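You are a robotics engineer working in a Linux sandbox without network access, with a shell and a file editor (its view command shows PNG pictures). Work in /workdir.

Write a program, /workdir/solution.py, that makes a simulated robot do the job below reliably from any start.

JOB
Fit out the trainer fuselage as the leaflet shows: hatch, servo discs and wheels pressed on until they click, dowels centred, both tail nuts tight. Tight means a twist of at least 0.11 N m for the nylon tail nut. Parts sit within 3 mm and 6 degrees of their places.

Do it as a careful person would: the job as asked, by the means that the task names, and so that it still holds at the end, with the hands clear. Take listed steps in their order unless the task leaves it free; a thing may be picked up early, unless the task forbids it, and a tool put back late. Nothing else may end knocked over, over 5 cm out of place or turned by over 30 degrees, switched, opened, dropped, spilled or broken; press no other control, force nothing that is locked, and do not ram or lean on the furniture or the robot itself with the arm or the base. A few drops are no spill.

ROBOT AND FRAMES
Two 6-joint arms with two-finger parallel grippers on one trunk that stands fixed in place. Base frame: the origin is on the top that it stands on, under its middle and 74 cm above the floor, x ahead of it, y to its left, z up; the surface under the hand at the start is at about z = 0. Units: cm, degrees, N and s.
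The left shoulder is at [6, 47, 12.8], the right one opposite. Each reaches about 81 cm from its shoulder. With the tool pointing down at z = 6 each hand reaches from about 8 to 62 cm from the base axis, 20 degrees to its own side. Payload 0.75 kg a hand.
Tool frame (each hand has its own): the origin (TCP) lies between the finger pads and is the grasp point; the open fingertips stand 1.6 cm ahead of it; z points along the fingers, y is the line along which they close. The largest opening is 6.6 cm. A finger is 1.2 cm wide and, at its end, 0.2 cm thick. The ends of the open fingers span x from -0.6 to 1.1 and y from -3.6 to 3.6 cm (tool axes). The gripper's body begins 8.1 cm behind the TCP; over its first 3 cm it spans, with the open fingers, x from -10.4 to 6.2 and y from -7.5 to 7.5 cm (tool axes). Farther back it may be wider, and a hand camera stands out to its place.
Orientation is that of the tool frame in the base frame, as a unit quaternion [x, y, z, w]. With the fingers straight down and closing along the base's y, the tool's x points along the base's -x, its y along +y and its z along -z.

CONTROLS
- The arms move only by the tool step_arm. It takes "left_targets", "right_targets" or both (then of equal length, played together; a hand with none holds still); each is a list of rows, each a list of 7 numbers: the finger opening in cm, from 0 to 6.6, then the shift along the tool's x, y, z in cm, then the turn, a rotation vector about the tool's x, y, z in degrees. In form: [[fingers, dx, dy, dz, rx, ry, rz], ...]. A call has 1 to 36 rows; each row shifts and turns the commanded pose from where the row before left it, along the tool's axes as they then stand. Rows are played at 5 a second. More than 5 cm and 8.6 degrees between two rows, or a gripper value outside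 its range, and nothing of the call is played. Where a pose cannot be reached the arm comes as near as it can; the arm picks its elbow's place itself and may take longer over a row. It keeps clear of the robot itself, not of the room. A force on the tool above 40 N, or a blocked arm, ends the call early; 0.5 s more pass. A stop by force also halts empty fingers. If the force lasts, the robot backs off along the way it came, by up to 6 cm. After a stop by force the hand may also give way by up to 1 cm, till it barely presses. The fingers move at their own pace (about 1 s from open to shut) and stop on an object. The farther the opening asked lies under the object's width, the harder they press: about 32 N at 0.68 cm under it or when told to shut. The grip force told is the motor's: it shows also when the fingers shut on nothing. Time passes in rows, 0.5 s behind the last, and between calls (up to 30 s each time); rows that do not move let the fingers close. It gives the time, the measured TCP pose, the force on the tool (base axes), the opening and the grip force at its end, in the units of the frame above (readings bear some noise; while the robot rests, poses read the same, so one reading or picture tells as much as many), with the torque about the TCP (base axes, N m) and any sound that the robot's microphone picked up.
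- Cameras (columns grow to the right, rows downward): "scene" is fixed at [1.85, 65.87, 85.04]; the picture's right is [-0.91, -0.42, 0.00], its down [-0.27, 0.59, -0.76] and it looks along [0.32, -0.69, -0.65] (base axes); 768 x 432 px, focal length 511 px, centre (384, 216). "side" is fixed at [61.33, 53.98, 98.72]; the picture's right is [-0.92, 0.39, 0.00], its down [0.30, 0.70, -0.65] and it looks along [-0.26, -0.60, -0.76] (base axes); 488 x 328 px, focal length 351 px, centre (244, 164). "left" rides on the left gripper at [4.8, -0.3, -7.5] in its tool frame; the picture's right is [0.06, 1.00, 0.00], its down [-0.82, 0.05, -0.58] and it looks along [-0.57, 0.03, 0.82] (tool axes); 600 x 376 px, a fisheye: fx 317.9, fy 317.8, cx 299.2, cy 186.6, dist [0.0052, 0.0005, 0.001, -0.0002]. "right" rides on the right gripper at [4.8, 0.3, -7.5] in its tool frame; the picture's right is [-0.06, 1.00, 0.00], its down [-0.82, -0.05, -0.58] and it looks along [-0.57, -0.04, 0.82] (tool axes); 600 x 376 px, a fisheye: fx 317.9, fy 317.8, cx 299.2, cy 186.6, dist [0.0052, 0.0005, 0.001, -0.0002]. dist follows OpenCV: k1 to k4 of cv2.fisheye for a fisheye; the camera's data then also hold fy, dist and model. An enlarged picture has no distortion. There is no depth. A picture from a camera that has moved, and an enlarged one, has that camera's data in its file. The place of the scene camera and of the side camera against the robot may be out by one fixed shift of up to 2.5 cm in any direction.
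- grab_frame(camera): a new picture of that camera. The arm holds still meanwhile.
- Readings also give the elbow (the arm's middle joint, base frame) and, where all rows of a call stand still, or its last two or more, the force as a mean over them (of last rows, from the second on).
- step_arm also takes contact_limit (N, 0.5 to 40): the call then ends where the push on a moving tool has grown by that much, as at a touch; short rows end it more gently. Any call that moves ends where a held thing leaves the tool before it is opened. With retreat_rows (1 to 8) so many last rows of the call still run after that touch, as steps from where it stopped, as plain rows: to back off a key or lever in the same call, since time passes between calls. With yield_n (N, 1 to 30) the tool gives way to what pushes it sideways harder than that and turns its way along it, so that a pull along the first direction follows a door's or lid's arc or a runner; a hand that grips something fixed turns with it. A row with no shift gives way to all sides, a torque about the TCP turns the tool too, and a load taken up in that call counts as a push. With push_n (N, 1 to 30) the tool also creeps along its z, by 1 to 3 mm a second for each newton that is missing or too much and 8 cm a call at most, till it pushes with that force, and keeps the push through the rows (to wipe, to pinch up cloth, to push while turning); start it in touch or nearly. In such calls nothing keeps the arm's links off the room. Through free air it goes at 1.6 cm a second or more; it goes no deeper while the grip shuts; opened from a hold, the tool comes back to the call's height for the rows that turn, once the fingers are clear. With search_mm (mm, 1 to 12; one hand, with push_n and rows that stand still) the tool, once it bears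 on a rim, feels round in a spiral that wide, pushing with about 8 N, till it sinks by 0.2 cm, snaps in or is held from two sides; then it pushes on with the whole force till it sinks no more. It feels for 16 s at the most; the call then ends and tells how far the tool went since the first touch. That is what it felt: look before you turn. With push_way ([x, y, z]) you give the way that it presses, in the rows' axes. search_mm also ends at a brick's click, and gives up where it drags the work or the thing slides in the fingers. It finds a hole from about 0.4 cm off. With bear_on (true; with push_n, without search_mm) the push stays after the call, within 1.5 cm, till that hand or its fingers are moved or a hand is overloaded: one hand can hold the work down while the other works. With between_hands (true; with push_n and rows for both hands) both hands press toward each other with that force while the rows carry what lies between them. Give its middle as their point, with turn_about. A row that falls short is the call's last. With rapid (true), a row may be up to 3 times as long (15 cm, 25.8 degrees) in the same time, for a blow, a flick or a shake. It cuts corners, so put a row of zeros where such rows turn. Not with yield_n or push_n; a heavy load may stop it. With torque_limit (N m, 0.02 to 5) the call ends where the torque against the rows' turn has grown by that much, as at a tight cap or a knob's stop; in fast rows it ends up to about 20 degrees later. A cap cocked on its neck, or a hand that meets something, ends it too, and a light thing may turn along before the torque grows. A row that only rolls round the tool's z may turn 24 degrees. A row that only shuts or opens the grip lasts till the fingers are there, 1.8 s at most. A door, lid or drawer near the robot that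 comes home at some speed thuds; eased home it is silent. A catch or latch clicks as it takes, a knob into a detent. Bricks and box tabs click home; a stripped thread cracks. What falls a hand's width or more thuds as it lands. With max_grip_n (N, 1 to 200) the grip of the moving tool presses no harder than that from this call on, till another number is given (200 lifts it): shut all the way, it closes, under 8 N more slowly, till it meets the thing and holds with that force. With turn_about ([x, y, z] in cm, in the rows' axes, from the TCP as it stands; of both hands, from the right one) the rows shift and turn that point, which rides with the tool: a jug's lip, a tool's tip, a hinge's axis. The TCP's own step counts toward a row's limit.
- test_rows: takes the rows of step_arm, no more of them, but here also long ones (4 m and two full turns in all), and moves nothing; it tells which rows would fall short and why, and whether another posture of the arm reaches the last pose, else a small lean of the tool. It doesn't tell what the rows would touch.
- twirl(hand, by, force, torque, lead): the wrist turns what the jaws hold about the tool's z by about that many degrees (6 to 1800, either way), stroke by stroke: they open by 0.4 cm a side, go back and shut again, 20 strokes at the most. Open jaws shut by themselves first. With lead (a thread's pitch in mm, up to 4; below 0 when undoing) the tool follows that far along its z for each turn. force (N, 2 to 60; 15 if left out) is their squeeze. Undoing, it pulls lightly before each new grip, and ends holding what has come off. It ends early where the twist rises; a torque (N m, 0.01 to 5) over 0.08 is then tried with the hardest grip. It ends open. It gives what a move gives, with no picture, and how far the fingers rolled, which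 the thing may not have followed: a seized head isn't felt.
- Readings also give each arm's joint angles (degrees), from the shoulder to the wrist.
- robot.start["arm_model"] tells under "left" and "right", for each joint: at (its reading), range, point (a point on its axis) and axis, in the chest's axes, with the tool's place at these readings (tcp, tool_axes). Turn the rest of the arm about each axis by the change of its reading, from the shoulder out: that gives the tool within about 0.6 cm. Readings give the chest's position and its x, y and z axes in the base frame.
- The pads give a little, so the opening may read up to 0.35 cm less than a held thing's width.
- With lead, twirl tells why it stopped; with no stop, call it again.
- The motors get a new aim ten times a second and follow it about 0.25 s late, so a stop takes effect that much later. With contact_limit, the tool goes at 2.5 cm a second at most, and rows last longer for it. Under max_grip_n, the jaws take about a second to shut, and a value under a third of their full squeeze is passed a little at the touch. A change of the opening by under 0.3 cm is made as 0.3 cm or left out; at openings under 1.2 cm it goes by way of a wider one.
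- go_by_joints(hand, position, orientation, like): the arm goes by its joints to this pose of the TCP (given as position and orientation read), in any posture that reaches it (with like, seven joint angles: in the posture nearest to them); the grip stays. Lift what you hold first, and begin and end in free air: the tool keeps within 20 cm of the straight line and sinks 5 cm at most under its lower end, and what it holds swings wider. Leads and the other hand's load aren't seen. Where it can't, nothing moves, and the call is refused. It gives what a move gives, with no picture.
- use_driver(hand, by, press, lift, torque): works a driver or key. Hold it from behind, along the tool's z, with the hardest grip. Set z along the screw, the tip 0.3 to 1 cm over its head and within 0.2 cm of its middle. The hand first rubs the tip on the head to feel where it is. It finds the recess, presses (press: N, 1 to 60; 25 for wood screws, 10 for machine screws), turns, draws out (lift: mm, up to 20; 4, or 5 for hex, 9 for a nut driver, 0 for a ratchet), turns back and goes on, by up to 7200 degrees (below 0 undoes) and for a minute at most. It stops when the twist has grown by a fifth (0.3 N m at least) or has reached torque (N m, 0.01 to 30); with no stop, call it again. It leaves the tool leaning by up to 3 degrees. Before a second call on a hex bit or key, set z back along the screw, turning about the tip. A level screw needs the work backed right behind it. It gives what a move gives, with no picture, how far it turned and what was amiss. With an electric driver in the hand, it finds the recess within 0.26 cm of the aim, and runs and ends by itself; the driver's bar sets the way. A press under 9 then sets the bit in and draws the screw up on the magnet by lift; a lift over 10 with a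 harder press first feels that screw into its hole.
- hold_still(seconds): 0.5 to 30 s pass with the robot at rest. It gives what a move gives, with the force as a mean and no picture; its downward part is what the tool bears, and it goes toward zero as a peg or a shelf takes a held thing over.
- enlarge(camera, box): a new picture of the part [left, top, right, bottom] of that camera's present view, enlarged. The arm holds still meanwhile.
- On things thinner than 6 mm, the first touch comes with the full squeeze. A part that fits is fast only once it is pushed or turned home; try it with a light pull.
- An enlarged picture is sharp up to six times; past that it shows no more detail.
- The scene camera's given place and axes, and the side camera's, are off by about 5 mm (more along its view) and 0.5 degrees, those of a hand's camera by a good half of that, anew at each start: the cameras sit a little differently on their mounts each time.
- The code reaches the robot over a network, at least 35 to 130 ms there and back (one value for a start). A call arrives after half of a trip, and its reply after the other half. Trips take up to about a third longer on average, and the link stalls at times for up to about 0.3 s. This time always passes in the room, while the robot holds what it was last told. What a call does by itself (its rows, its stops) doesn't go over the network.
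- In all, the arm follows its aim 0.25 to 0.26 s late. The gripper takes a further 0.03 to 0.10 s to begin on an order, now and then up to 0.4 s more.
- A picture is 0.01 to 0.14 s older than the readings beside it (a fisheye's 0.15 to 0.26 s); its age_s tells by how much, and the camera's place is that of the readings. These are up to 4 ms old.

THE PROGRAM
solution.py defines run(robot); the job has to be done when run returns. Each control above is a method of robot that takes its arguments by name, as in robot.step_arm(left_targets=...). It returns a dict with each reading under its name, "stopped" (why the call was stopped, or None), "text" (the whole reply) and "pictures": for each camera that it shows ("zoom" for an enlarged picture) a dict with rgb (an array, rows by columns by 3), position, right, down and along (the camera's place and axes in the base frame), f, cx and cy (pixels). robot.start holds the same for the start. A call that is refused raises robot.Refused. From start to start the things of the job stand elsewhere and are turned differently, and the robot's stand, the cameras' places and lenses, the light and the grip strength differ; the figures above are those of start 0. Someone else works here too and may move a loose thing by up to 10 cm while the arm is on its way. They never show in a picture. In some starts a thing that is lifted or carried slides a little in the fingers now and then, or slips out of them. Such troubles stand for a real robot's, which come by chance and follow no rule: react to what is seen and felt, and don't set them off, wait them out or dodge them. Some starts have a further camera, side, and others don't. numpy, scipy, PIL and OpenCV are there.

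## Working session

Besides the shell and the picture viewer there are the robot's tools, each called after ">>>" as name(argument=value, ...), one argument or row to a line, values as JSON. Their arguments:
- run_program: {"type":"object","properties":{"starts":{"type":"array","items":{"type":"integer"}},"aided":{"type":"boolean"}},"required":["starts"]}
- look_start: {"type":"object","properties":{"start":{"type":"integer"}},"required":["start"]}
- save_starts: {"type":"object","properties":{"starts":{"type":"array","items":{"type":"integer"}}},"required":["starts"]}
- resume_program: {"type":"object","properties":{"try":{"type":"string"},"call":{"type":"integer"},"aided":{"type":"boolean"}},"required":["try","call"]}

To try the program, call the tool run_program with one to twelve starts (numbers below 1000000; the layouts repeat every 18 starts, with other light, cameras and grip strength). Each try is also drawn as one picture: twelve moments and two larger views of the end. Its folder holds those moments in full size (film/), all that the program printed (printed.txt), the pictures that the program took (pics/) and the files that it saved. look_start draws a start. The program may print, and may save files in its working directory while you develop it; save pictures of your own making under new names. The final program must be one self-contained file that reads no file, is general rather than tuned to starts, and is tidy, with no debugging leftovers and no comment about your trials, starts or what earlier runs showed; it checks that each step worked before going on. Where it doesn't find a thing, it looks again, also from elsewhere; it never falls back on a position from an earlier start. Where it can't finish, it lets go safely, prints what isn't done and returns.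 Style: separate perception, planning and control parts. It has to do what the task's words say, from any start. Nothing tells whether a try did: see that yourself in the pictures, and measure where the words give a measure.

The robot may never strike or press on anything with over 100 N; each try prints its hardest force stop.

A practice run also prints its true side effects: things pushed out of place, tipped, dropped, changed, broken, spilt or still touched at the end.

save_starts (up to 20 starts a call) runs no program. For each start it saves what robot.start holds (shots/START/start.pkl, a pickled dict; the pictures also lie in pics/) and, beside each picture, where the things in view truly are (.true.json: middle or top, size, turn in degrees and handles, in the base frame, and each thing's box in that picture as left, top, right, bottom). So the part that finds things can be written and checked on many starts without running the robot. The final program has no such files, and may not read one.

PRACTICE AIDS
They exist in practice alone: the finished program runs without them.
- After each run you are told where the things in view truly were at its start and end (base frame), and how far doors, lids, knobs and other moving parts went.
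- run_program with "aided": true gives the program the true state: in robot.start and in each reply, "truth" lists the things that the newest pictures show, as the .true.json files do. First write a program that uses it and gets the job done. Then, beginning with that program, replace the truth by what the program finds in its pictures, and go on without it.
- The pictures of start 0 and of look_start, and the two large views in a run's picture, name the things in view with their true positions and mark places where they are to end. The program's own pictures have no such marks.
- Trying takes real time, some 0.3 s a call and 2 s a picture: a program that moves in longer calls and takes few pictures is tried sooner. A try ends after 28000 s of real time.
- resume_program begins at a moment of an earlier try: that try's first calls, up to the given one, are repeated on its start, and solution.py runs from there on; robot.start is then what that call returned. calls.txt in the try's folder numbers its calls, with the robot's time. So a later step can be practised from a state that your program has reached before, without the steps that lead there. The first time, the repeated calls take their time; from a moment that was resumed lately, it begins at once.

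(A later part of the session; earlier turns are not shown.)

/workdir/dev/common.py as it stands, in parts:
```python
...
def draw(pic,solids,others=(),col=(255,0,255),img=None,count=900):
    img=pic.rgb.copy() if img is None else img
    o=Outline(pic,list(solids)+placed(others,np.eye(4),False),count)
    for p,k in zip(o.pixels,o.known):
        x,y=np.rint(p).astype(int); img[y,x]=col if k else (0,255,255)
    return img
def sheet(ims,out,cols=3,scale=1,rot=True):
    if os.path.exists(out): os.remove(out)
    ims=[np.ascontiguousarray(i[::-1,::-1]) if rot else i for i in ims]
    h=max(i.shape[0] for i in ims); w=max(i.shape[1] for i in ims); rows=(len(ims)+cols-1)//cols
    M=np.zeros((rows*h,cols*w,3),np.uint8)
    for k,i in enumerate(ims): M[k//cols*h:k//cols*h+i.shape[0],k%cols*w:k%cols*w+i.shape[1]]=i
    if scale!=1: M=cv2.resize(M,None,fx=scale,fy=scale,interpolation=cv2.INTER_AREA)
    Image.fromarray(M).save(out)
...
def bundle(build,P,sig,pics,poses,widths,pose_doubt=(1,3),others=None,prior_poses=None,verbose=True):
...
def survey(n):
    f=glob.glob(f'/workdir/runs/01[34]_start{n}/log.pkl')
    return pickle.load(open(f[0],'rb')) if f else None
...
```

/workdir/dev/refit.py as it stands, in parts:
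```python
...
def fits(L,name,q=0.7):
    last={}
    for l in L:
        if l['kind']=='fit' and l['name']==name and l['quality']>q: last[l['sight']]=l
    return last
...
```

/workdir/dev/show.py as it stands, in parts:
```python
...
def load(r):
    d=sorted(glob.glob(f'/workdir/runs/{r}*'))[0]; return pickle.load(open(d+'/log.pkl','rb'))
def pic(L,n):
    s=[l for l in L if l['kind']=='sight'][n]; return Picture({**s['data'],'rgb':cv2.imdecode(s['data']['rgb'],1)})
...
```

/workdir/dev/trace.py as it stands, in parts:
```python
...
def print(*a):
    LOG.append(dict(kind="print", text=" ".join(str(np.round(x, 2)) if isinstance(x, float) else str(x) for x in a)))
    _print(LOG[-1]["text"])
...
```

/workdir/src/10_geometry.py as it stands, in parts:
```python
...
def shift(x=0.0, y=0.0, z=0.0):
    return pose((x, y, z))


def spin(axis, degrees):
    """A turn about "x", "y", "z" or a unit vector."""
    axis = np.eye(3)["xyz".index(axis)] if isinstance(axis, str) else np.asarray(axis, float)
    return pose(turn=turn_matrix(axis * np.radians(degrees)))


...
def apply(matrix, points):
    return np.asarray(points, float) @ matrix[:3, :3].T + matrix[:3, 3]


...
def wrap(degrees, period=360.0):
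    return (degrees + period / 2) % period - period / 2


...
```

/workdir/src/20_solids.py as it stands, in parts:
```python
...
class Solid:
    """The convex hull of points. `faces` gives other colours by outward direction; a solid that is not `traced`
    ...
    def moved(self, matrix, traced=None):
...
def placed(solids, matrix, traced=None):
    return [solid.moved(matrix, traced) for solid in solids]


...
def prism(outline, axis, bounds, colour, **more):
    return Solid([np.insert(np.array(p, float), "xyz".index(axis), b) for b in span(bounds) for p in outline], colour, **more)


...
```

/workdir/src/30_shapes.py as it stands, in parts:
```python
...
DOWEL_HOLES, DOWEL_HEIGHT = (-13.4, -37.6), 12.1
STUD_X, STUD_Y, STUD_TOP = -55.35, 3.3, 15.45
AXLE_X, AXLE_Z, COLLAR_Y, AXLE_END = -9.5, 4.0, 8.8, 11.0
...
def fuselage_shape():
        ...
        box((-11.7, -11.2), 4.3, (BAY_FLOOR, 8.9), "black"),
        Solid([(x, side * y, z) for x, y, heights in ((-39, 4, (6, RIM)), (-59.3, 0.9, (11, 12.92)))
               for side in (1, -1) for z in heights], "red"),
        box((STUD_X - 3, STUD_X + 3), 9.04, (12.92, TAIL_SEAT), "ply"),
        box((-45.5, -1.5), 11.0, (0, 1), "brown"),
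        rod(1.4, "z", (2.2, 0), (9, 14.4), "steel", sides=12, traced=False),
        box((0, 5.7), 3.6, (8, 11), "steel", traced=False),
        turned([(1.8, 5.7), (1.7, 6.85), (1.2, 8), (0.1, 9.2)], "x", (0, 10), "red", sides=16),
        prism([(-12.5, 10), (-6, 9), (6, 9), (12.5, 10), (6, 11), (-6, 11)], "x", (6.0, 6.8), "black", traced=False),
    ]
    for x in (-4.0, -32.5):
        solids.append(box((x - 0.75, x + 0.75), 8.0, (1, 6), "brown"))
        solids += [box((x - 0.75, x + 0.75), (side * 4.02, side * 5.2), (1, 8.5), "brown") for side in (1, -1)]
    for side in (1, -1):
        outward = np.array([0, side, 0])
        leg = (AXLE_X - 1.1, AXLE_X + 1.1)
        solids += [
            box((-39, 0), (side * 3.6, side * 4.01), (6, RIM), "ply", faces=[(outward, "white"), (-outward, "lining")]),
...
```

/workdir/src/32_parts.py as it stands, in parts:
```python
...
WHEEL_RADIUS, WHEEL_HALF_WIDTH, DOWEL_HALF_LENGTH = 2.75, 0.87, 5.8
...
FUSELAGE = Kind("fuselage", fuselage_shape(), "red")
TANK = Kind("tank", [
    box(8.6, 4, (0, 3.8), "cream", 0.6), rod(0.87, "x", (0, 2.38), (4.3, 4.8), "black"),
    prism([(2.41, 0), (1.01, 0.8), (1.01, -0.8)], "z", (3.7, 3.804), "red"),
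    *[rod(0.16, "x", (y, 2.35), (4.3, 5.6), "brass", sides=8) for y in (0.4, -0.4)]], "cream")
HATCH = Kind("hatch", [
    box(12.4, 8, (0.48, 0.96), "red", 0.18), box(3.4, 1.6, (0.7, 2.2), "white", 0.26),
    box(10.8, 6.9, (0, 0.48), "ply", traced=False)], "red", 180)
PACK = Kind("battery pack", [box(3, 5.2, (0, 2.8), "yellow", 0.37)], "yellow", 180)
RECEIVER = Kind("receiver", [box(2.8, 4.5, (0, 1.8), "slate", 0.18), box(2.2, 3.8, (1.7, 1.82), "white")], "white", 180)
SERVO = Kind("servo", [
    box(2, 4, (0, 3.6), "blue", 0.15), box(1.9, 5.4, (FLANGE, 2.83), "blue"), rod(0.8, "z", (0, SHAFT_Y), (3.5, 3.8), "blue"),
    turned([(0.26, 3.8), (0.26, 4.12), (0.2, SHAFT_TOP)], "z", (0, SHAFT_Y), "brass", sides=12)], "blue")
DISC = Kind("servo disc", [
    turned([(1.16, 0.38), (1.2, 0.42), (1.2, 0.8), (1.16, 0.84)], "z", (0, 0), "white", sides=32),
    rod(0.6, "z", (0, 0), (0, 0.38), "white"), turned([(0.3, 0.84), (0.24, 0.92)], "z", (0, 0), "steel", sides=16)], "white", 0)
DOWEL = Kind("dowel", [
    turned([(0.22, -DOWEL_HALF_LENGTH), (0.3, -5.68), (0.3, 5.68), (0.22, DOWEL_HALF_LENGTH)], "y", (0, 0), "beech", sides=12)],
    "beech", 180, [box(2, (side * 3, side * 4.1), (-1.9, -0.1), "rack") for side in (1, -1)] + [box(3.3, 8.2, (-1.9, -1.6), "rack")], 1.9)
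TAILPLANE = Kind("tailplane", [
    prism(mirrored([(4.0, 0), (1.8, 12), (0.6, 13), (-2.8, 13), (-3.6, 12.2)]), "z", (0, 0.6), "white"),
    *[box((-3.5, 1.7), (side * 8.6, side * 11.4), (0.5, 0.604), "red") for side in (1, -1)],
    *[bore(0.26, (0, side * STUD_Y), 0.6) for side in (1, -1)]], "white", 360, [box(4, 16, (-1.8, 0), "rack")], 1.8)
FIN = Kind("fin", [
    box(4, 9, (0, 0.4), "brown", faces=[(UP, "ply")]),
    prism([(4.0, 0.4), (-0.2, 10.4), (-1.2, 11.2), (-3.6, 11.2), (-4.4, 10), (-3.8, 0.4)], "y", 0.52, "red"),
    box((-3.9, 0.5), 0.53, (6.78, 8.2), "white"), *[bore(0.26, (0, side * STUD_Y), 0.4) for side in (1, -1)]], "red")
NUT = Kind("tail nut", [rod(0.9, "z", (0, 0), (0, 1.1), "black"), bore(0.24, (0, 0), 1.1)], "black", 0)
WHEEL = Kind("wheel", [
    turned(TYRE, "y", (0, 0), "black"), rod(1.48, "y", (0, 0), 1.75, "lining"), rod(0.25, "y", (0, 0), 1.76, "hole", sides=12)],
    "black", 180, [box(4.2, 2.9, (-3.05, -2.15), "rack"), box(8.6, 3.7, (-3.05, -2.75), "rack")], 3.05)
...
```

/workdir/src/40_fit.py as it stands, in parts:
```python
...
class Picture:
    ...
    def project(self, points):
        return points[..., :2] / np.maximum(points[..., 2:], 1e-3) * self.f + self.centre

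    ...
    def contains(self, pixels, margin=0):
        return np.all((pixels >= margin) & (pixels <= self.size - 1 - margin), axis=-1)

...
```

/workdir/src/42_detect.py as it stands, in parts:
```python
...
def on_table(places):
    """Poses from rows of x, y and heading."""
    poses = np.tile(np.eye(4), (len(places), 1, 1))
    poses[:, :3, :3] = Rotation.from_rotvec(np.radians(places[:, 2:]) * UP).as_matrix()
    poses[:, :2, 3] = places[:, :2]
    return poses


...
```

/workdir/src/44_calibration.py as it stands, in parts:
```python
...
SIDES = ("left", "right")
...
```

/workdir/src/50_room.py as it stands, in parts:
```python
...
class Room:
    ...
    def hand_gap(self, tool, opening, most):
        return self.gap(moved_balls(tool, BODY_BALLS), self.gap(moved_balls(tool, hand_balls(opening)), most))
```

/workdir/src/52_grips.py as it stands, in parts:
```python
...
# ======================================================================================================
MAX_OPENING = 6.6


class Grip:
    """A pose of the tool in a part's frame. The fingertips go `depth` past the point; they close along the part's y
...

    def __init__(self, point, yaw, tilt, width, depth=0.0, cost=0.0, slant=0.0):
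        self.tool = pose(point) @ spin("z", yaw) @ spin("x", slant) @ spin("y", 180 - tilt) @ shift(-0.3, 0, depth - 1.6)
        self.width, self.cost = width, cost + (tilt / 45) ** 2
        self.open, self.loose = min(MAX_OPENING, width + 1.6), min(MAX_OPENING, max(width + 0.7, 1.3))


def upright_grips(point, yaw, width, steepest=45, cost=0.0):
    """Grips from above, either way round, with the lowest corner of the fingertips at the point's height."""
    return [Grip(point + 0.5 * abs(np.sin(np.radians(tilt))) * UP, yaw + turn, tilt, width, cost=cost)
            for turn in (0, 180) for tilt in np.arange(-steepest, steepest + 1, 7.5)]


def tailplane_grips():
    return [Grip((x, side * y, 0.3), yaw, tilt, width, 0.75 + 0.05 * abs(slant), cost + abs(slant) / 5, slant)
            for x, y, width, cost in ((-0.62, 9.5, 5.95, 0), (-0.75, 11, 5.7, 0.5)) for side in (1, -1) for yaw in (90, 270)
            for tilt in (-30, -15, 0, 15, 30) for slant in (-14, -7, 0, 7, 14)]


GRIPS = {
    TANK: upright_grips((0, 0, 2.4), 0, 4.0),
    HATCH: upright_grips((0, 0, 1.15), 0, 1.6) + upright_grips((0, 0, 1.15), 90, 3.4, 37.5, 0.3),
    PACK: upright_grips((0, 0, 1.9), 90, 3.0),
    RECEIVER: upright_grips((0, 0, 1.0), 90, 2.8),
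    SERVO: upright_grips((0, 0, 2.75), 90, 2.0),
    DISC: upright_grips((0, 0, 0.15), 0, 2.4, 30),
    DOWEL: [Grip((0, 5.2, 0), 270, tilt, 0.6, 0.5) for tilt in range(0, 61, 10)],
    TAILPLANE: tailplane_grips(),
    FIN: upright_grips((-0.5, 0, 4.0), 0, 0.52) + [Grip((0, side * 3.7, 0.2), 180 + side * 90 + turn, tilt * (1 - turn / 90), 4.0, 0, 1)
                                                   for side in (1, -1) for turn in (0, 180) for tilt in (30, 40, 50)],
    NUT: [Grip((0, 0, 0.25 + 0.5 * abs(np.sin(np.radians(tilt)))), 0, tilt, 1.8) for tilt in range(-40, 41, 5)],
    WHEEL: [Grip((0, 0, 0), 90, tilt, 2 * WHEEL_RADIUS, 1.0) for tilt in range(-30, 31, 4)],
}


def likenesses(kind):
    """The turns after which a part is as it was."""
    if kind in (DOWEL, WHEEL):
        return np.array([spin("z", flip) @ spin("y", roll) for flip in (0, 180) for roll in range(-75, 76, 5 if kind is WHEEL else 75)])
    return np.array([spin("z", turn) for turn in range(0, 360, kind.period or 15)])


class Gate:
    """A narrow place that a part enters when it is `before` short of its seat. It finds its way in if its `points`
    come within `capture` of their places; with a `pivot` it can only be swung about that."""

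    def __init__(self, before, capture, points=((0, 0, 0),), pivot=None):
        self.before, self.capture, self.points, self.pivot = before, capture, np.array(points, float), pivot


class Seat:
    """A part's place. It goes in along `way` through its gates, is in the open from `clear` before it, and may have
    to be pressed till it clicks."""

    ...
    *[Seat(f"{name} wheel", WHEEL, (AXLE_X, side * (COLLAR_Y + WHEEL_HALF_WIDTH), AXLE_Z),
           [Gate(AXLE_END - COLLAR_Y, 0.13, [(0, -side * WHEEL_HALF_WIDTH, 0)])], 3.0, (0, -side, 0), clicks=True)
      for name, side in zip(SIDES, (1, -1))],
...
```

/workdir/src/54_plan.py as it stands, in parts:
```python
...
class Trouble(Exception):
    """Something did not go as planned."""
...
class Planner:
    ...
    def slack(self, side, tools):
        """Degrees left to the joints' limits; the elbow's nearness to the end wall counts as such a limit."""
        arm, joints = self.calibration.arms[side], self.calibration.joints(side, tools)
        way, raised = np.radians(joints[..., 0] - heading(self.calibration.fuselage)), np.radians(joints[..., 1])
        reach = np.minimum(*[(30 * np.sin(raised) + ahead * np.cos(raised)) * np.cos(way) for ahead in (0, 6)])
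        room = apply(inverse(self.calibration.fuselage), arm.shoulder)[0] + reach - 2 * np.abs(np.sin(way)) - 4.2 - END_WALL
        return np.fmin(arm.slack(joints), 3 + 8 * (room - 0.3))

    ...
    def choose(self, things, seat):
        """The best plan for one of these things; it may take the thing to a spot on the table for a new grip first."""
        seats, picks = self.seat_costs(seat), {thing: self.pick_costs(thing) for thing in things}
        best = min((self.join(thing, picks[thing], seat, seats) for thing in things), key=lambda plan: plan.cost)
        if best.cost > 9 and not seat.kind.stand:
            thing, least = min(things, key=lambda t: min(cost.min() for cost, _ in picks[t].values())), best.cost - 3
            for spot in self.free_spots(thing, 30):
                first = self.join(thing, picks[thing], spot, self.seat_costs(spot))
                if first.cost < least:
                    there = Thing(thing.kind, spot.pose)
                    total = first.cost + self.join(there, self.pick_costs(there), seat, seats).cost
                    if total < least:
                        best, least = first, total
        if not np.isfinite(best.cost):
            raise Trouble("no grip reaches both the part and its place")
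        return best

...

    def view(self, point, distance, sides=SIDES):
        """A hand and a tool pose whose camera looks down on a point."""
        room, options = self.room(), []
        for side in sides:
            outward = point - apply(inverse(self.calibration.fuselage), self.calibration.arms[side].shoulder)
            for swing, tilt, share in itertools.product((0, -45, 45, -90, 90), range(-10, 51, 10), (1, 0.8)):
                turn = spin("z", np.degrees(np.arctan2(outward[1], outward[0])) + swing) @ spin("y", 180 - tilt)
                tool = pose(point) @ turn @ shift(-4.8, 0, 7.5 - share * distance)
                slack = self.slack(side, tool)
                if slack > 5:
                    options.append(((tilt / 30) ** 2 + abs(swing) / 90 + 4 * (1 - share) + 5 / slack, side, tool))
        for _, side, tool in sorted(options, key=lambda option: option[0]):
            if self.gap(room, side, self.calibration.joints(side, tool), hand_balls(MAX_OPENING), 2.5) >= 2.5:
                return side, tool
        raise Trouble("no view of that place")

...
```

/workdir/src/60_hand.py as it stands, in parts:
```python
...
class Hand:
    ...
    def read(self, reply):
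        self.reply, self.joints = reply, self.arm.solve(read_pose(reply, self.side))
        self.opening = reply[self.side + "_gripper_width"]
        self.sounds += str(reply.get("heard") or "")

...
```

```bash
cd /workdir && cat src/42_detect.py && ls runs | tr '\n' ' ' && python - <<'E'
exec(open('/workdir/dev/common.py').read())
s=survey(7); print(type(s), len(s), [type(x) for x in s][:3] if not isinstance(s,dict) else s.keys()); print(s[0].keys() if isinstance(s[0],dict) else s[0])
E
```

```text
# ======================================================================================================
# PERCEPTION: noticing things by their colours
# ======================================================================================================
WORK_AREA = np.array([[END_WALL, BACK_WALL], [TAPE_LINE + 2, 46]])


def within(points, area):
    return np.all((points[..., :2] > area[0]) & (points[..., :2] < area[1]), axis=-1)


class Colouring:
    """How much each pixel looks like each colour of the kit, once the light is judged from the mat."""

    def __init__(self, picture, camera, hiding=()):
        """`camera` is the camera's pose over the table; what the solids `hiding` (in its frame) cover is left out."""
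        self.picture, self.camera, self.palette, self.maps = picture, camera, tone(LOG_COLOURS), {}
        self.clear = np.ones(picture.rgb.shape[:2], np.uint8)
        for solid in hiding:
            if solid.points[:, 2].max() > 1:
                corners = picture.project(np.maximum(solid.points, [-np.inf, -np.inf, 1]))
                cv2.fillConvexPoly(self.clear, cv2.convexHull(corners.astype(np.int32)), 0)
        tones = tone(np.log(cv2.GaussianBlur(picture.rgb.astype(np.float32), (0, 0), 1.0) + 20))
        coarse = tones[::6, ::6]
        spots = self.spot(np.stack(np.meshgrid(*[np.arange(0, n, 6) for n in picture.size]), axis=-1), 0)
        table = within(spots, WORK_AREA) & (self.clear[::6, ::6] > 0)
        mat = self.commonest(coarse[table] if table.sum() > 200 else coarse.reshape(-1, 3), self.palette[0])
        bare = np.exp(-0.5 * np.sum(((coarse - mat) / [0.3, 0.03, 0.04]) ** 2, axis=2))
        light = cv2.GaussianBlur(bare[..., None] * (coarse - mat), (0, 0), 9) / (cv2.GaussianBlur(bare, (0, 0), 9)[..., None] + 0.02)
        change = tones - cv2.resize((mat + light).astype(np.float32), tuple(picture.size))
        self.tones = change + self.palette[0].astype(np.float32)
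        bright, green, blue = np.moveaxis(cv2.GaussianBlur(change, (0, 0), 1.0), -1, 0)
        misfit = (bright / np.where(bright > 0, 0.3, 0.9)) ** 2 + (green / 0.05) ** 2 + (blue / np.where(blue > 0, 0.08, 0.25)) ** 2
        self.ground = 1 / (1 + misfit ** 3)

    def spot(self, pixels, height):
        """Where the rays through these pixels come down to that height."""
        rays = self.picture.rays(pixels) @ self.camera[:3, :3].T
        return self.camera[:3, 3] + rays * (height - self.camera[2, 3]) / np.minimum(rays[..., 2:], -1e-3)

    @staticmethod
    def commonest(tones, usual):
        trials, voters = tones[::1 + len(tones) // 200], tones[::1 + len(tones) // 1500]
        votes = np.exp(-0.5 * np.sum(((trials[:, None] - voters) / [0.15, 0.025, 0.03]) ** 2, axis=2)).sum(1)
        best = trials[np.argmax(votes * np.exp(-0.5 * np.sum(((trials - usual) / [0.6, 0.1, 0.25]) ** 2, axis=1)))]
        weights = np.exp(-0.5 * np.sum(((tones - best) / [0.2, 0.03, 0.04]) ** 2, axis=1))
        return weights @ tones / weights.sum()

    def likeness(self, colour):
        """From 0 to 1 for each pixel; the more a colour stands out from the mat, the more it may vary."""
        if colour not in self.maps:
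            contrast = np.abs(self.palette[colour] - self.palette[0])
            spread = np.array([0.2, 0.05, 0.06]) + [0.25, 0.22, 0.22] * np.r_[contrast[0], [np.hypot(*contrast[1:])] * 2]
            misfit = ((self.tones - self.palette[colour]) / (spread * (2.2 if CHANGEABLE[colour] else 1))).astype(np.float32)
            self.maps[colour] = (1 - self.ground) / (1 + (np.einsum("ijk,ijk->ij", misfit, misfit) / 5) ** 3)
        return self.maps[colour]


class Template:
    """The colours due at points of a thing, as seen from a place, and the points round it that lie off it."""

    def __init__(self, kind, eye, count=200):
        view = pose(eye, Rotation.align_vectors([kind.centre - eye], [UP])[0].as_matrix())
        corners = apply(inverse(view), kind.points)
        flat, distance = corners[:, :2] / corners[:, 2:], np.linalg.norm(kind.centre - eye)
        rim = 0.6 / distance
        low, high = flat.min(0) - 1.2 * rim, flat.max(0) + 1.2 * rim
        step = min(np.sqrt(np.prod(high - low)) / 24, 0.5 / distance)
        grid = np.stack(np.meshgrid(np.arange(low[0], high[0], step), np.arange(low[1], high[1], step)), axis=-1)
        rays = np.c_[grid.reshape(-1, 2), np.ones(grid[..., 0].size)]
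        depth, paint, _ = cast(placed(kind.solids, inverse(view)), rays)
        hit = np.isfinite(depth)
        gap, nearest = ndimage.distance_transform_edt(~hit.reshape(grid.shape[:2]), return_indices=True)
        nearest = np.ravel_multi_index(nearest, gap.shape).ravel()
        groups = np.where(hit, paint + 1, 0)
        keep = np.nonzero((gap.ravel() * step <= rim * 1.01) & ~(hit & DULL[paint]))[0]
        chance = np.bincount(groups[keep])[groups[keep]] ** -0.5
        keep = RANDOM.choice(keep, count, p=chance / chance.sum())
        self.points = apply(view, rays[keep] * depth[nearest[keep], None])
        self.colours, self.inside = paint[nearest[keep]], hit[keep]

    def scores(self, colouring, poses, least_seen=0.85):
        """From 0 to 1, for the thing at each of these poses over the table."""
        picture, views = colouring.picture, inverse(colouring.camera) @ poses
        pixels = picture.project(self.points @ views[:, :3, :3].transpose(0, 2, 1) + views[:, None, :3, 3])
        columns, rows = np.moveaxis(np.rint(pixels).clip(0, picture.size - 1).astype(int), -1, 0)
        seen = picture.contains(pixels) & (colouring.clear[rows, columns] > 0)
        likeness = np.empty(seen.shape)
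        for colour in np.unique(self.colours):
            some = self.colours == colour
            likeness[:, some] = colouring.likeness(colour)[rows[:, some], columns[:, some]]
        inside, outside = seen & self.inside, seen & ~self.inside
        filled = np.sum(likeness * inside, axis=1) / (inside.sum(1) + 1)
        spilt = np.sum((0.6 * likeness + 0.4 - 0.4 * colouring.ground[rows, columns]) * outside, axis=1) / (outside.sum(1) + 1)
        return filled * (1 - spilt) * np.minimum(1, seen.mean(1) / least_seen)


def on_table(places):
    """Poses from rows of x, y and heading."""
    poses = np.tile(np.eye(4), (len(places), 1, 1))
    poses[:, :3, :3] = Rotation.from_rotvec(np.radians(places[:, 2:]) * UP).as_matrix()
    poses[:, :2, 3] = places[:, :2]
    return poses


def climb(score, place, spread):
    """A random search for the best x, y and heading near a place, in steps along the thing's own axes."""
    for shrink in (1, 1, 0.7, 0.5, 0.35, 0.2):
        steps = RANDOM.normal(size=(50, 3)) * (RANDOM.random((50, 3)) < 0.6) * spread * shrink
        places = np.vstack([place, place + apply(spin("z", place[2]), steps)])
        values = score(places)
        place = places[values.argmax()]
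    return values.max(), place


def blobs(colouring, colour, area):
    """Pixels where about that many square pixels of a colour lie together."""
    likeness = colouring.likeness(colour) * colouring.clear
    _, _, stats, centres = cv2.connectedComponentsWithStats((likeness > 0.5).astype(np.uint8))
    misfit = np.abs(np.log(stats[1:, cv2.CC_STAT_AREA] / area))
    found = [centres[1 + i] for i in np.argsort(misfit)[:10] if misfit[i] < 1.5]
    small, width = cv2.resize(likeness, None, fx=0.25, fy=0.25, interpolation=cv2.INTER_AREA), np.sqrt(area) / 12
    peaks = cv2.GaussianBlur(small, (0, 0), width) - cv2.GaussianBlur(small, (0, 0), 2.5 * width)
    rows, columns = np.nonzero((peaks == ndimage.maximum_filter(peaks, 2 * int(2 * width) + 1)) & (peaks > 0.15))
    for index in np.argsort(-peaks[rows, columns])[:5]:
        pixel = np.array([columns[index], rows[index]]) * 4 + 1.5
        if all(np.linalg.norm(pixel - other) > 0.5 * np.sqrt(area) for other in found):
            found.append(pixel)
    return found


def notice(kind, rest, colouring):
    """Scores and poses of what looks like this kind, lying on the table in that way."""
    camera, eye, found = colouring.camera, colouring.camera[:3, 3], []
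    height = apply(rest, kind.centre)[2]
    area = kind.marked_area * (colouring.picture.f * camera[2, 2] / (eye[2] - height)) ** 2
    for pixel in blobs(colouring, kind.mark, area):
        spot = colouring.spot(pixel, height)
        if not within(spot, WORK_AREA):
            continue
        trials = []
        for turn in np.arange(0, kind.period or 1, 20 if kind.radius < 5 else 12):
            start = shift(*spot[:2]) @ spin("z", turn) @ rest
            template = Template(kind, apply(inverse(start), eye))
            score = lambda places, template=template: template.scores(colouring, on_table(places) @ rest)
            marks = apply(start, template.points[template.inside & (template.colours == kind.mark)])
            if len(marks):
                marks = np.vstack([marks.mean(0), marks[:24]])
                moves = colouring.spot(pixel, marks[:, 2:]) - marks
                places = np.c_[spot[:2] + moves[:, :2], np.full(len(marks), turn)]
                values = score(places)
                trials.append((values.max(), score, places[values.argmax()]))
        spread = np.r_[0.2 + 0.07 * np.ptp(apply(rest, kind.points), axis=0)[:2], 6]
        best = [climb(score, place, spread) for value, score, place in sorted(trials, key=lambda t: -t[0])[:4] if value > 0.15]
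        found += [(value, on_table(place[None])[0] @ rest) for value, place in best if value > 0.35]
    return sorted(found, key=lambda f: -f[0])


def notice_fuselage(colouring, reach, hiding=()):
    """The pose of what looks most like the fuselage, or like a good part of it, within an x, y and heading."""
    ticks = [np.arange(-size, size + 0.1, step) for size, step in zip(reach, (1.5, 1.5, 4))]
    places, view = np.array(list(itertools.product(*ticks))), inverse(colouring.camera)
    template = Template(FUSELAGE, FUSELAGE.centre + 100 * unit(colouring.camera[:3, 3] - FUSELAGE.centre), 600)
    score = lambda some: template.scores(colouring, on_table(some), 0.25)
    values = np.concatenate([score(some) for some in np.array_split(places, 1 + len(places) // 300)])
    found = []
    for _ in range(5):
        start = places[values.argmax()]
        values[np.linalg.norm(places[:, :2] - start[:2], axis=1) < 3.1] = 0
        value, place = climb(score, start, np.array([0.8, 0.8, 1.5]))
        where = on_table(place[None])[0]
        leeway = doubt(0.4, 2) + doubt([1, 1, 0.5], [0, 0, 2], view @ where @ pose(FUSELAGE.centre))
        found.append((value * fit([colouring.picture], FUSELAGE.solids, view @ where, leeway, hiding).quality, where))
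    return max(found, key=lambda f: f[0])[1]
002_start0 003_start0 004_start0 005_start0 006_start0 007_start0 008_start0 009_start0 010_start0 010_start18 011_start0 012_start3 013_start0 013_start1 013_start2 013_start3 013_start4 013_start5 013_start6 013_start7 013_start8 014_start10 014_start11 014_start12 014_start13 014_start14 014_start15 014_start16 014_start17 014_start9 015_start0 016_start0 017_start2 017_start5 017_start7 018_start0 019_start1 020_start13 020_start14 020_start2 020_start3 020_start5 021_start2 021_start3 021_start5 022_start2 022_start3 023_start13 023_start2 023_start3 023_start5 <class 'list'> 8 [<class 'dict'>, <class 'dict'>, <class 'dict'>]
dict_keys(['kind', 'hand', 'box', 'tag', 'pic', 'T', 'r'])
```

```bash
cd /workdir && python - <<'E'
exec(open('/workdir/dev/common.py').read())
ims=[]
for n in (7,4):
    s=survey(n); print([(x['hand'],x['tag']) for x in s])
    for x in s:
        if x['hand']=='left' and len(ims)%3!=2 or False:
            pass
    c=[x for x in s if x['hand']=='left'][:3]
    for x in c:
        rgb=x['pic']['rgb']; rgb=cv2.imdecode(rgb,1) if rgb.ndim<3 else rgb
        ims.append((255*(rgb/255.)**.7).astype(np.uint8))
sheet(ims,'/workdir/v/a.png',3,.75)
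E
```

```text
[('left', 'survey'), ('left', 'survey'), ('left', 'survey'), ('left', 'survey'), ('right', 'survey'), ('right', 'survey'), ('right', 'survey'), ('right', 'survey')]
[('left', 'survey'), ('left', 'survey'), ('left', 'survey'), ('left', 'survey'), ('right', 'survey'), ('right', 'survey'), ('right', 'survey'), ('right', 'survey')]
```

View /workdir/v/a.png

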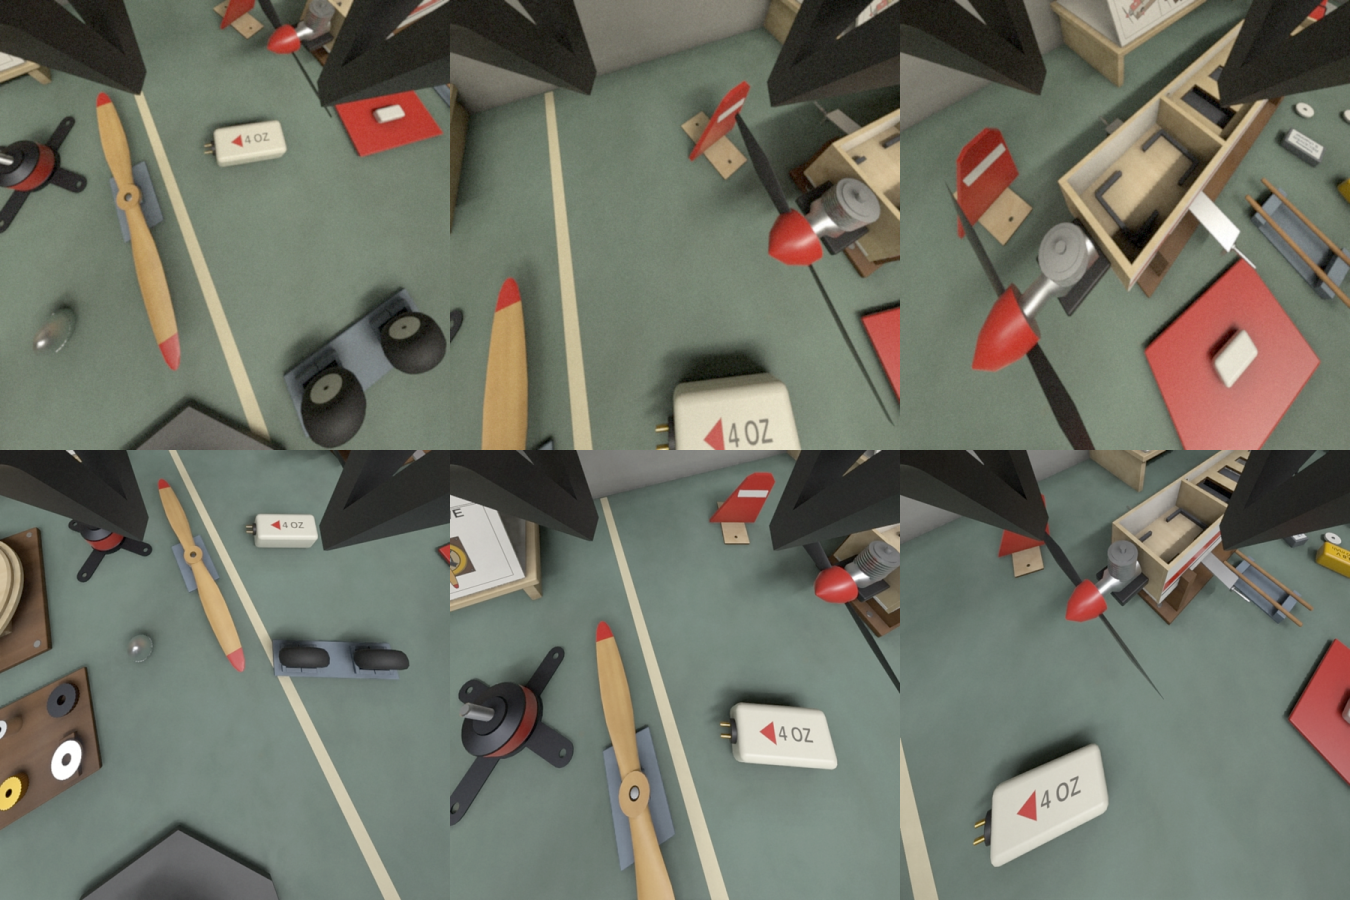

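```bash
cd /workdir && cat > dev/prop.py <<'E'
exec(open('/workdir/dev/refit.py').read().split("if __name__=='__main__':\n    L=load('023")[0])
pics=[];poses=[];pri=[]
for r in ['023_start2','023_start3','023_start5','023_start13']:
    L=load(r); F=fits(L,'fuselage',.7)
    for n,l in F.items():
        p=pic(L,n)
        if n<7 and p.contains(p.project(apply(l['pose'],[[6.4,8,10],[6.4,-8,10]])),10).any():
            pics.append(p); poses.append(l['pose']); pri.append((l['pose'],l['covariance']))
print(len(pics))
def build(P):
    s=[]
    for side in(1,-1):
        T=shift(P.x,0,P.z)@spin('x',P.a+(0 if side>0 else 180))@spin('y',P.t)
        ang=np.radians(np.arange(0,360,15))
        pts=[(P.h*k,P.c+P.l*np.cos(a),P.w*np.sin(a)) for a in ang for k in(1,-1)]
        s.append(Solid(apply(T,pts),'black'))
    return s
P,poses=bundle(build,dict(x=6.4,z=10,a=0,t=0,h=.08,c=6.5,l=6.2,w=1),{'*':.5,'a':5,'t':15,'h':.03},pics,poses,(10,8,6,4,3,2,1.5,1),prior_poses=pri,others=[placed([s for s in FUSELAGE.solids if s.colour!='black'],T) for T in poses])
sheet([draw(p,placed(build(P),T),img=(255*(p.rgb/255.)**.7).astype(np.uint8)) for p,T in list(zip(pics,poses))[:6]],'/workdir/v/a.png',3,.75)
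E
OMP_NUM_THREADS=1 python dev/prop.py
```

```text
20
quality [0.49 0.71 0.64 0.72 0.58 0.63 0.77 0.77 0.67 0.39 0.61 0.87 0.69 0.87 0.03 0.68 0.79 0.61 0.73 0.13]
x=6.329, z=10.035, a=-16.835(±0.07), t=22.122(±0.26), h=0.003, c=5.116(±0.04), l=5.238(±0.05), w=0.899
```

View /workdir/v/a.png

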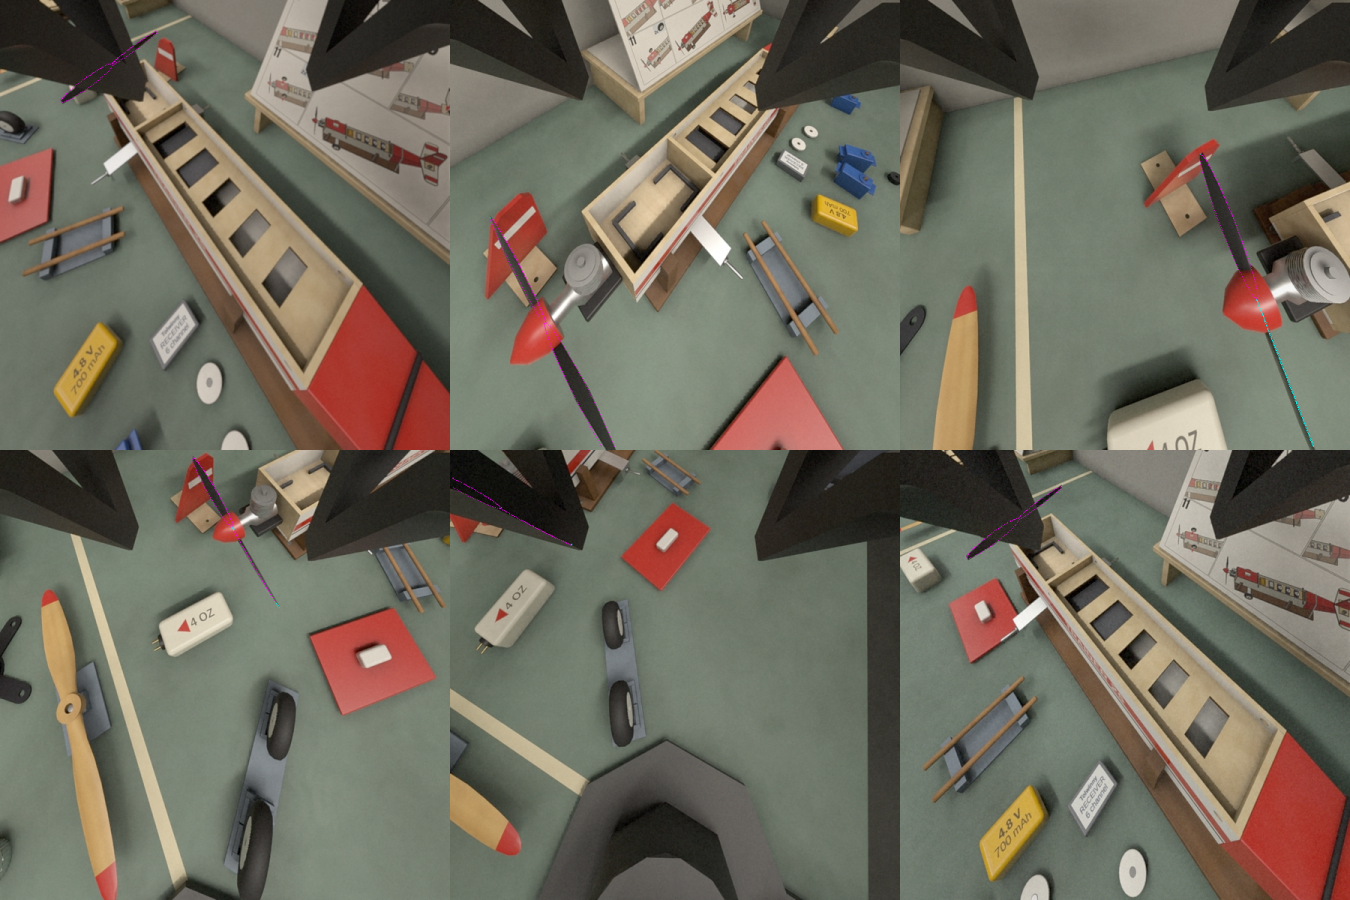

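```bash
cd /workdir && python - <<'E'
def sub(p,a,b,n=1):
    s=open(p).read(); assert s.count(a)>=1,(p,a); open(p,'w').write(s.replace(a,b) if n==0 else s.replace(a,b,n))
sub('src/30_shapes.py','''        prism([(-12.5, 10), (-6, 9), (6, 9), (12.5, 10), (6, 11), (-6, 11)], "x", (6.0, 6.8), "black", traced=False),
''','''        prism([(y, edge * z) for y, z in ((-10.5, 0.1), (-7, 0.9), (7, 0.9), (10.5, 0.1)) for edge in (1, -1)], "x", 0.7, "black",
              traced=False).moved(shift(6.33, 0, 10) @ spin("x", -17)),
''')
sub('src/30_shapes.py','-55.35, 3.3, 15.45','-55.35, 3.3, 15.43')
s=open('src/52_grips.py').read()
a=s.index('def tailplane_grips'); b=s.index('class Gate')
s=s[:a]+'''def tailplane_grips():
    """Across the chord near either tip; slanted ones keep the hand off a wall."""
    return [Grip((x, side * y, 0.3), yaw, tilt, width, 0.75 + 0.018 * abs(slant), cost + abs(slant) / 5, slant)
            for x, y, width, cost in ((-0.62, 9.5, 5.95, 0), (-0.75, 11, 5.7, 0.5)) for side in (1, -1) for yaw in (90, 270)
            for tilt in (-30, -15, 0, 15, 30) for slant in (-18, -15, -11, -6, 0, 6, 11, 15, 18)]


def fin_grips():
    """By its faces, low or high; or, with less of a hold, by its edges near the top."""
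    return (upright_grips((-0.5, 0, 4.0), 0, 0.52, 60) + upright_grips((-1.8, 0, 7.5), 0, 0.52, 60, 0.5)
            + upright_grips((-1.9, 0, 8.4), 90, 4.9, 52.5, 5))


def wheel_grips():
    """Across the tread, with the wheel on the camera's side of the pads; or by its faces, clear of the axle."""
    tread = [Grip((0, 0, 0), 90, tilt, 2 * WHEEL_RADIUS, 0.8, aside=0.55) for tilt in (-24, -16, -10, -7, -5, 0, 5, 7, 10, 16, 24)]
    return tread + [Grip((0, 0, height), yaw, 0, 2 * WHEEL_HALF_WIDTH, cost=3) for yaw in (0, 180) for height in (1.5,)]


GRIPS = {
    TANK: upright_grips((0, 0, 2.4), 0, 4.0),
    HATCH: upright_grips((0, 0, 1.15), 0, 1.6) + upright_grips((0, 0, 1.15), 90, 3.4, 37.5, 0.3),
    PACK: upright_grips((0, 0, 1.9), 90, 3.0),
    RECEIVER: upright_grips((0, 0, 1.0), 90, 2.8),
    SERVO: upright_grips((0, 0, 2.75), 90, 2.0),
    DISC: upright_grips((0, 0, 0.15), 0, 2.4, 30),
    DOWEL: [Grip((0, 5.2, 0), 270, tilt, 0.6, 0.5) for tilt in range(0, 61, 10)],
    TAILPLANE: tailplane_grips(),
    FIN: fin_grips(),
    NUT: [Grip((0, 0, 0.75), 0, tilt, 1.8, (0.52 - 0.5 * abs(np.sin(np.radians(tilt)))) / np.cos(np.radians(tilt)))
          for tilt in range(-40, 41, 5)],
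    WHEEL: wheel_grips(),
}


def likenesses(kind):
    """The turns of a round part after which it is as it was."""
    if kind in (DOWEL, WHEEL):
        return np.array([spin("z", flip) @ spin("y", roll) for flip in (0, 180) for roll in range(-72, 73, 4 if kind is WHEEL else 72)])
    return np.array([spin("z", turn) for turn in range(0, 360, 360 if kind.period else 15)])


'''+s[b:]
s=s.replace('''depth=0.0, cost=0.0, slant=0.0):''','''depth=0.0, cost=0.0, slant=0.0, aside=0.3):''').replace("shift(-0.3, 0, depth - 1.6)","shift(-aside, 0, depth - 1.6)")
s=s.replace("-side * WHEEL_HALF_WIDTH, 0)])], 3.0,","-side * WHEEL_HALF_WIDTH, 0)])], 2.8,")
open('src/52_grips.py','w').write(s)
sub('src/42_detect.py','for turn in np.arange(0, kind.period or 1, 20 if kind.radius < 5 else 12):','for turn in np.arange(0, kind.period or 1, 20 if kind.radius < 5 else 12) - kind.period / 2:')
sub('src/42_detect.py','''        found += [(value, on_table(place[None])[0] @ rest) for value, place in best if value > 0.35]''','''        found += [(value, shift(x, y) @ spin("z", wrap(turn, kind.period or 1)) @ rest) for value, (x, y, turn) in best if value > 0.35]''')
sub('src/54_plan.py','''                    if total < least:
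                        best, least = first, total
''','''                    if total < least:
                        best, least = first, total
                if least < 4:
                    break
''')
sub('src/54_plan.py','''    def view(self,''','''    def swing(self, nut, seat):
        """The hand, and its tool poses along the widest clockwise stroke that there is room for round a nut."""
        room, best = self.room(nut), (0, None, None)
        for side, grip in itertools.product(SIDES, GRIPS[NUT]):
            tools = np.array([shift(z=0.1) @ seat.pose @ spin("z", -yaw) @ grip.tool for yaw in range(0, 360, 5)])
            free = [slack > 4 and room.hand_gap(tool, NUT_OPENING, 0.3) > 0.2 for tool, slack in zip(tools, self.slack(side, tools))]
            for first in np.nonzero(free)[0]:
                count = min(np.argmin(np.roll(free, -first)), 23)
                if count - grip.cost > best[0]:
                    best = count - grip.cost, side, np.roll(tools, -first, 0)[:count]
        if best[0] < 4:
            raise Trouble("there is no room to turn it")
        return best[1:]

    def view(self,''')
sub('src/52_grips.py','MAX_OPENING = 6.6\n','MAX_OPENING, NUT_OPENING = 6.6, 2.7\n')
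E
OMP_NUM_THREADS=1 python dev/plantest.py 0 1 2 4 5 9 & OMP_NUM_THREADS=1 python dev/plantest.py 6 7 13 14 10 3; wait
```

```text
0 (44, 2.5) ta>L0:0 taR15:4 haR23:1 baR7:2 reR7:2 seR7:2 seR7:2 seR8:2 seR0:0 seR0:0 seR15:0 frR20:1 reR20:1 taR15:0 fi>L23:6 fiR0:0 leR30:2 right tail nut NONE leL19:0 right wheel NONE 29s/6s
6 (39, 17.5) taL0:2 haL0:0 baL15:3 reR15:2 seR7:2 seR0:2 seR23:5 seR0:0 seR0:0 seR7:0 frL20:1 reR10:1 taR18:6 fi>L38:2 fiR0:0 leR25:2 right tail nut NONE 30s/10s
7 (39, 12.5) taL8:2 haL7:0 baR15:2 reR7:2 seR7:2 seR7:2 seR0:3 seR0:0 seR7:0 seR15:0 frR20:1 reR20:1 taR15:2 fi>L52:4 fiR0:0 leR20:2 riR40:5 16s/7s
1 (39, 7.5) taL15:4 haL15:0 baR0:3 reR7:2 seR7:2 seR15:2 seR23:4 seR0:0 seR7:0 seR0:0 frR20:1 reR20:1 taR23:8 fi>L23:0 fiR0:0 leR30:2 riR20:6 leL10:0 riL44:4 17s/7s
2 (39, 17.5) taL0:2 haL0:0 baR30:3 reR15:2 seR7:2 seR7:2 seR8:3 seR15:0 seR15:0 seR30:2 frL20:1 reR10:1 taR21:4 fi>L38:2 fiR30:1 leR5:1 riR25:2 leL11:0 riL41:1 18s/9s
13 (39, 17.5) taL0:2 haL0:0 baL22:3 reR15:2 seR7:2 seR7:2 seR7:2 seR0:0 seR0:0 seR15:0 frL20:1 reR10:1 taR15:6 fi>L0:0 fiR30:1 leR25:2 riR35:3 leL11:0 riL41:1 19s/9s
14 (44, 17.5) taL8:2 haL8:0 baR38:4 reR22:2 seR15:2 seR7:2 seR0:2 seR7:0 seR0:0 seR7:0 frL20:1 reR20:1 taR0:0 fi>L22:1 fiR30:2 leR20:2 right tail nut NONE leL11:0 riL44:3 29s/7s
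4 (44, 2.5) ta>L0:0 taR15:4 haR23:1 baR7:2 reR7:2 seR7:2 seR7:2 seR7:2 seR0:0 seR7:0 seR15:0 frR20:1 reR20:1 taR15:0 fi>L30:9 fiR0:0 leR25:2 right tail nut NONE leL19:0 right wheel NONE 32s/6s
10 (44, 12.5) taL15:4 haL15:0 baR22:2 reR15:2 seR7:2 seR0:2 seR7:2 seR7:0 seR15:0 seR15:0 frR20:1 reR20:1 taR15:1 fi>L15:0 fiR15:0 leR20:2 riR25:4 leL11:0 right wheel NONE 16s/7s
5 (44, 12.5) taL15:4 haL15:0 baR22:3 reR7:2 seR0:2 seR0:2 seR15:2 seR0:0 seR7:0 seR15:0 frR20:1 reR20:1 taR15:1 fi>L22:0 fiR0:0 leR20:2 riR25:3 leL11:0 right wheel NONE 17s/8s
3 (39, 17.5) taL8:3 haL0:0 baR30:3 reR15:2 seR7:2 seR7:2 seR7:2 seR0:0 seR0:0 seR7:0 frL20:1 reR10:1 taR16:2 fi>L0:0 fiR15:0 leR5:2 riR35:3 leL13:0 riL41:1 15s/7s
9 (44, 12.5) taL15:4 haL15:0 baR22:2 reR7:2 seR0:2 seR0:2 seR22:3 seR0:0 seR0:0 seR15:0 frR20:1 reR20:1 taR18:4 fi>L8:5 fiR0:0 leR25:2 NOROUTE riR40:9 leL11:0 right wheel NONE 16s/6s
```

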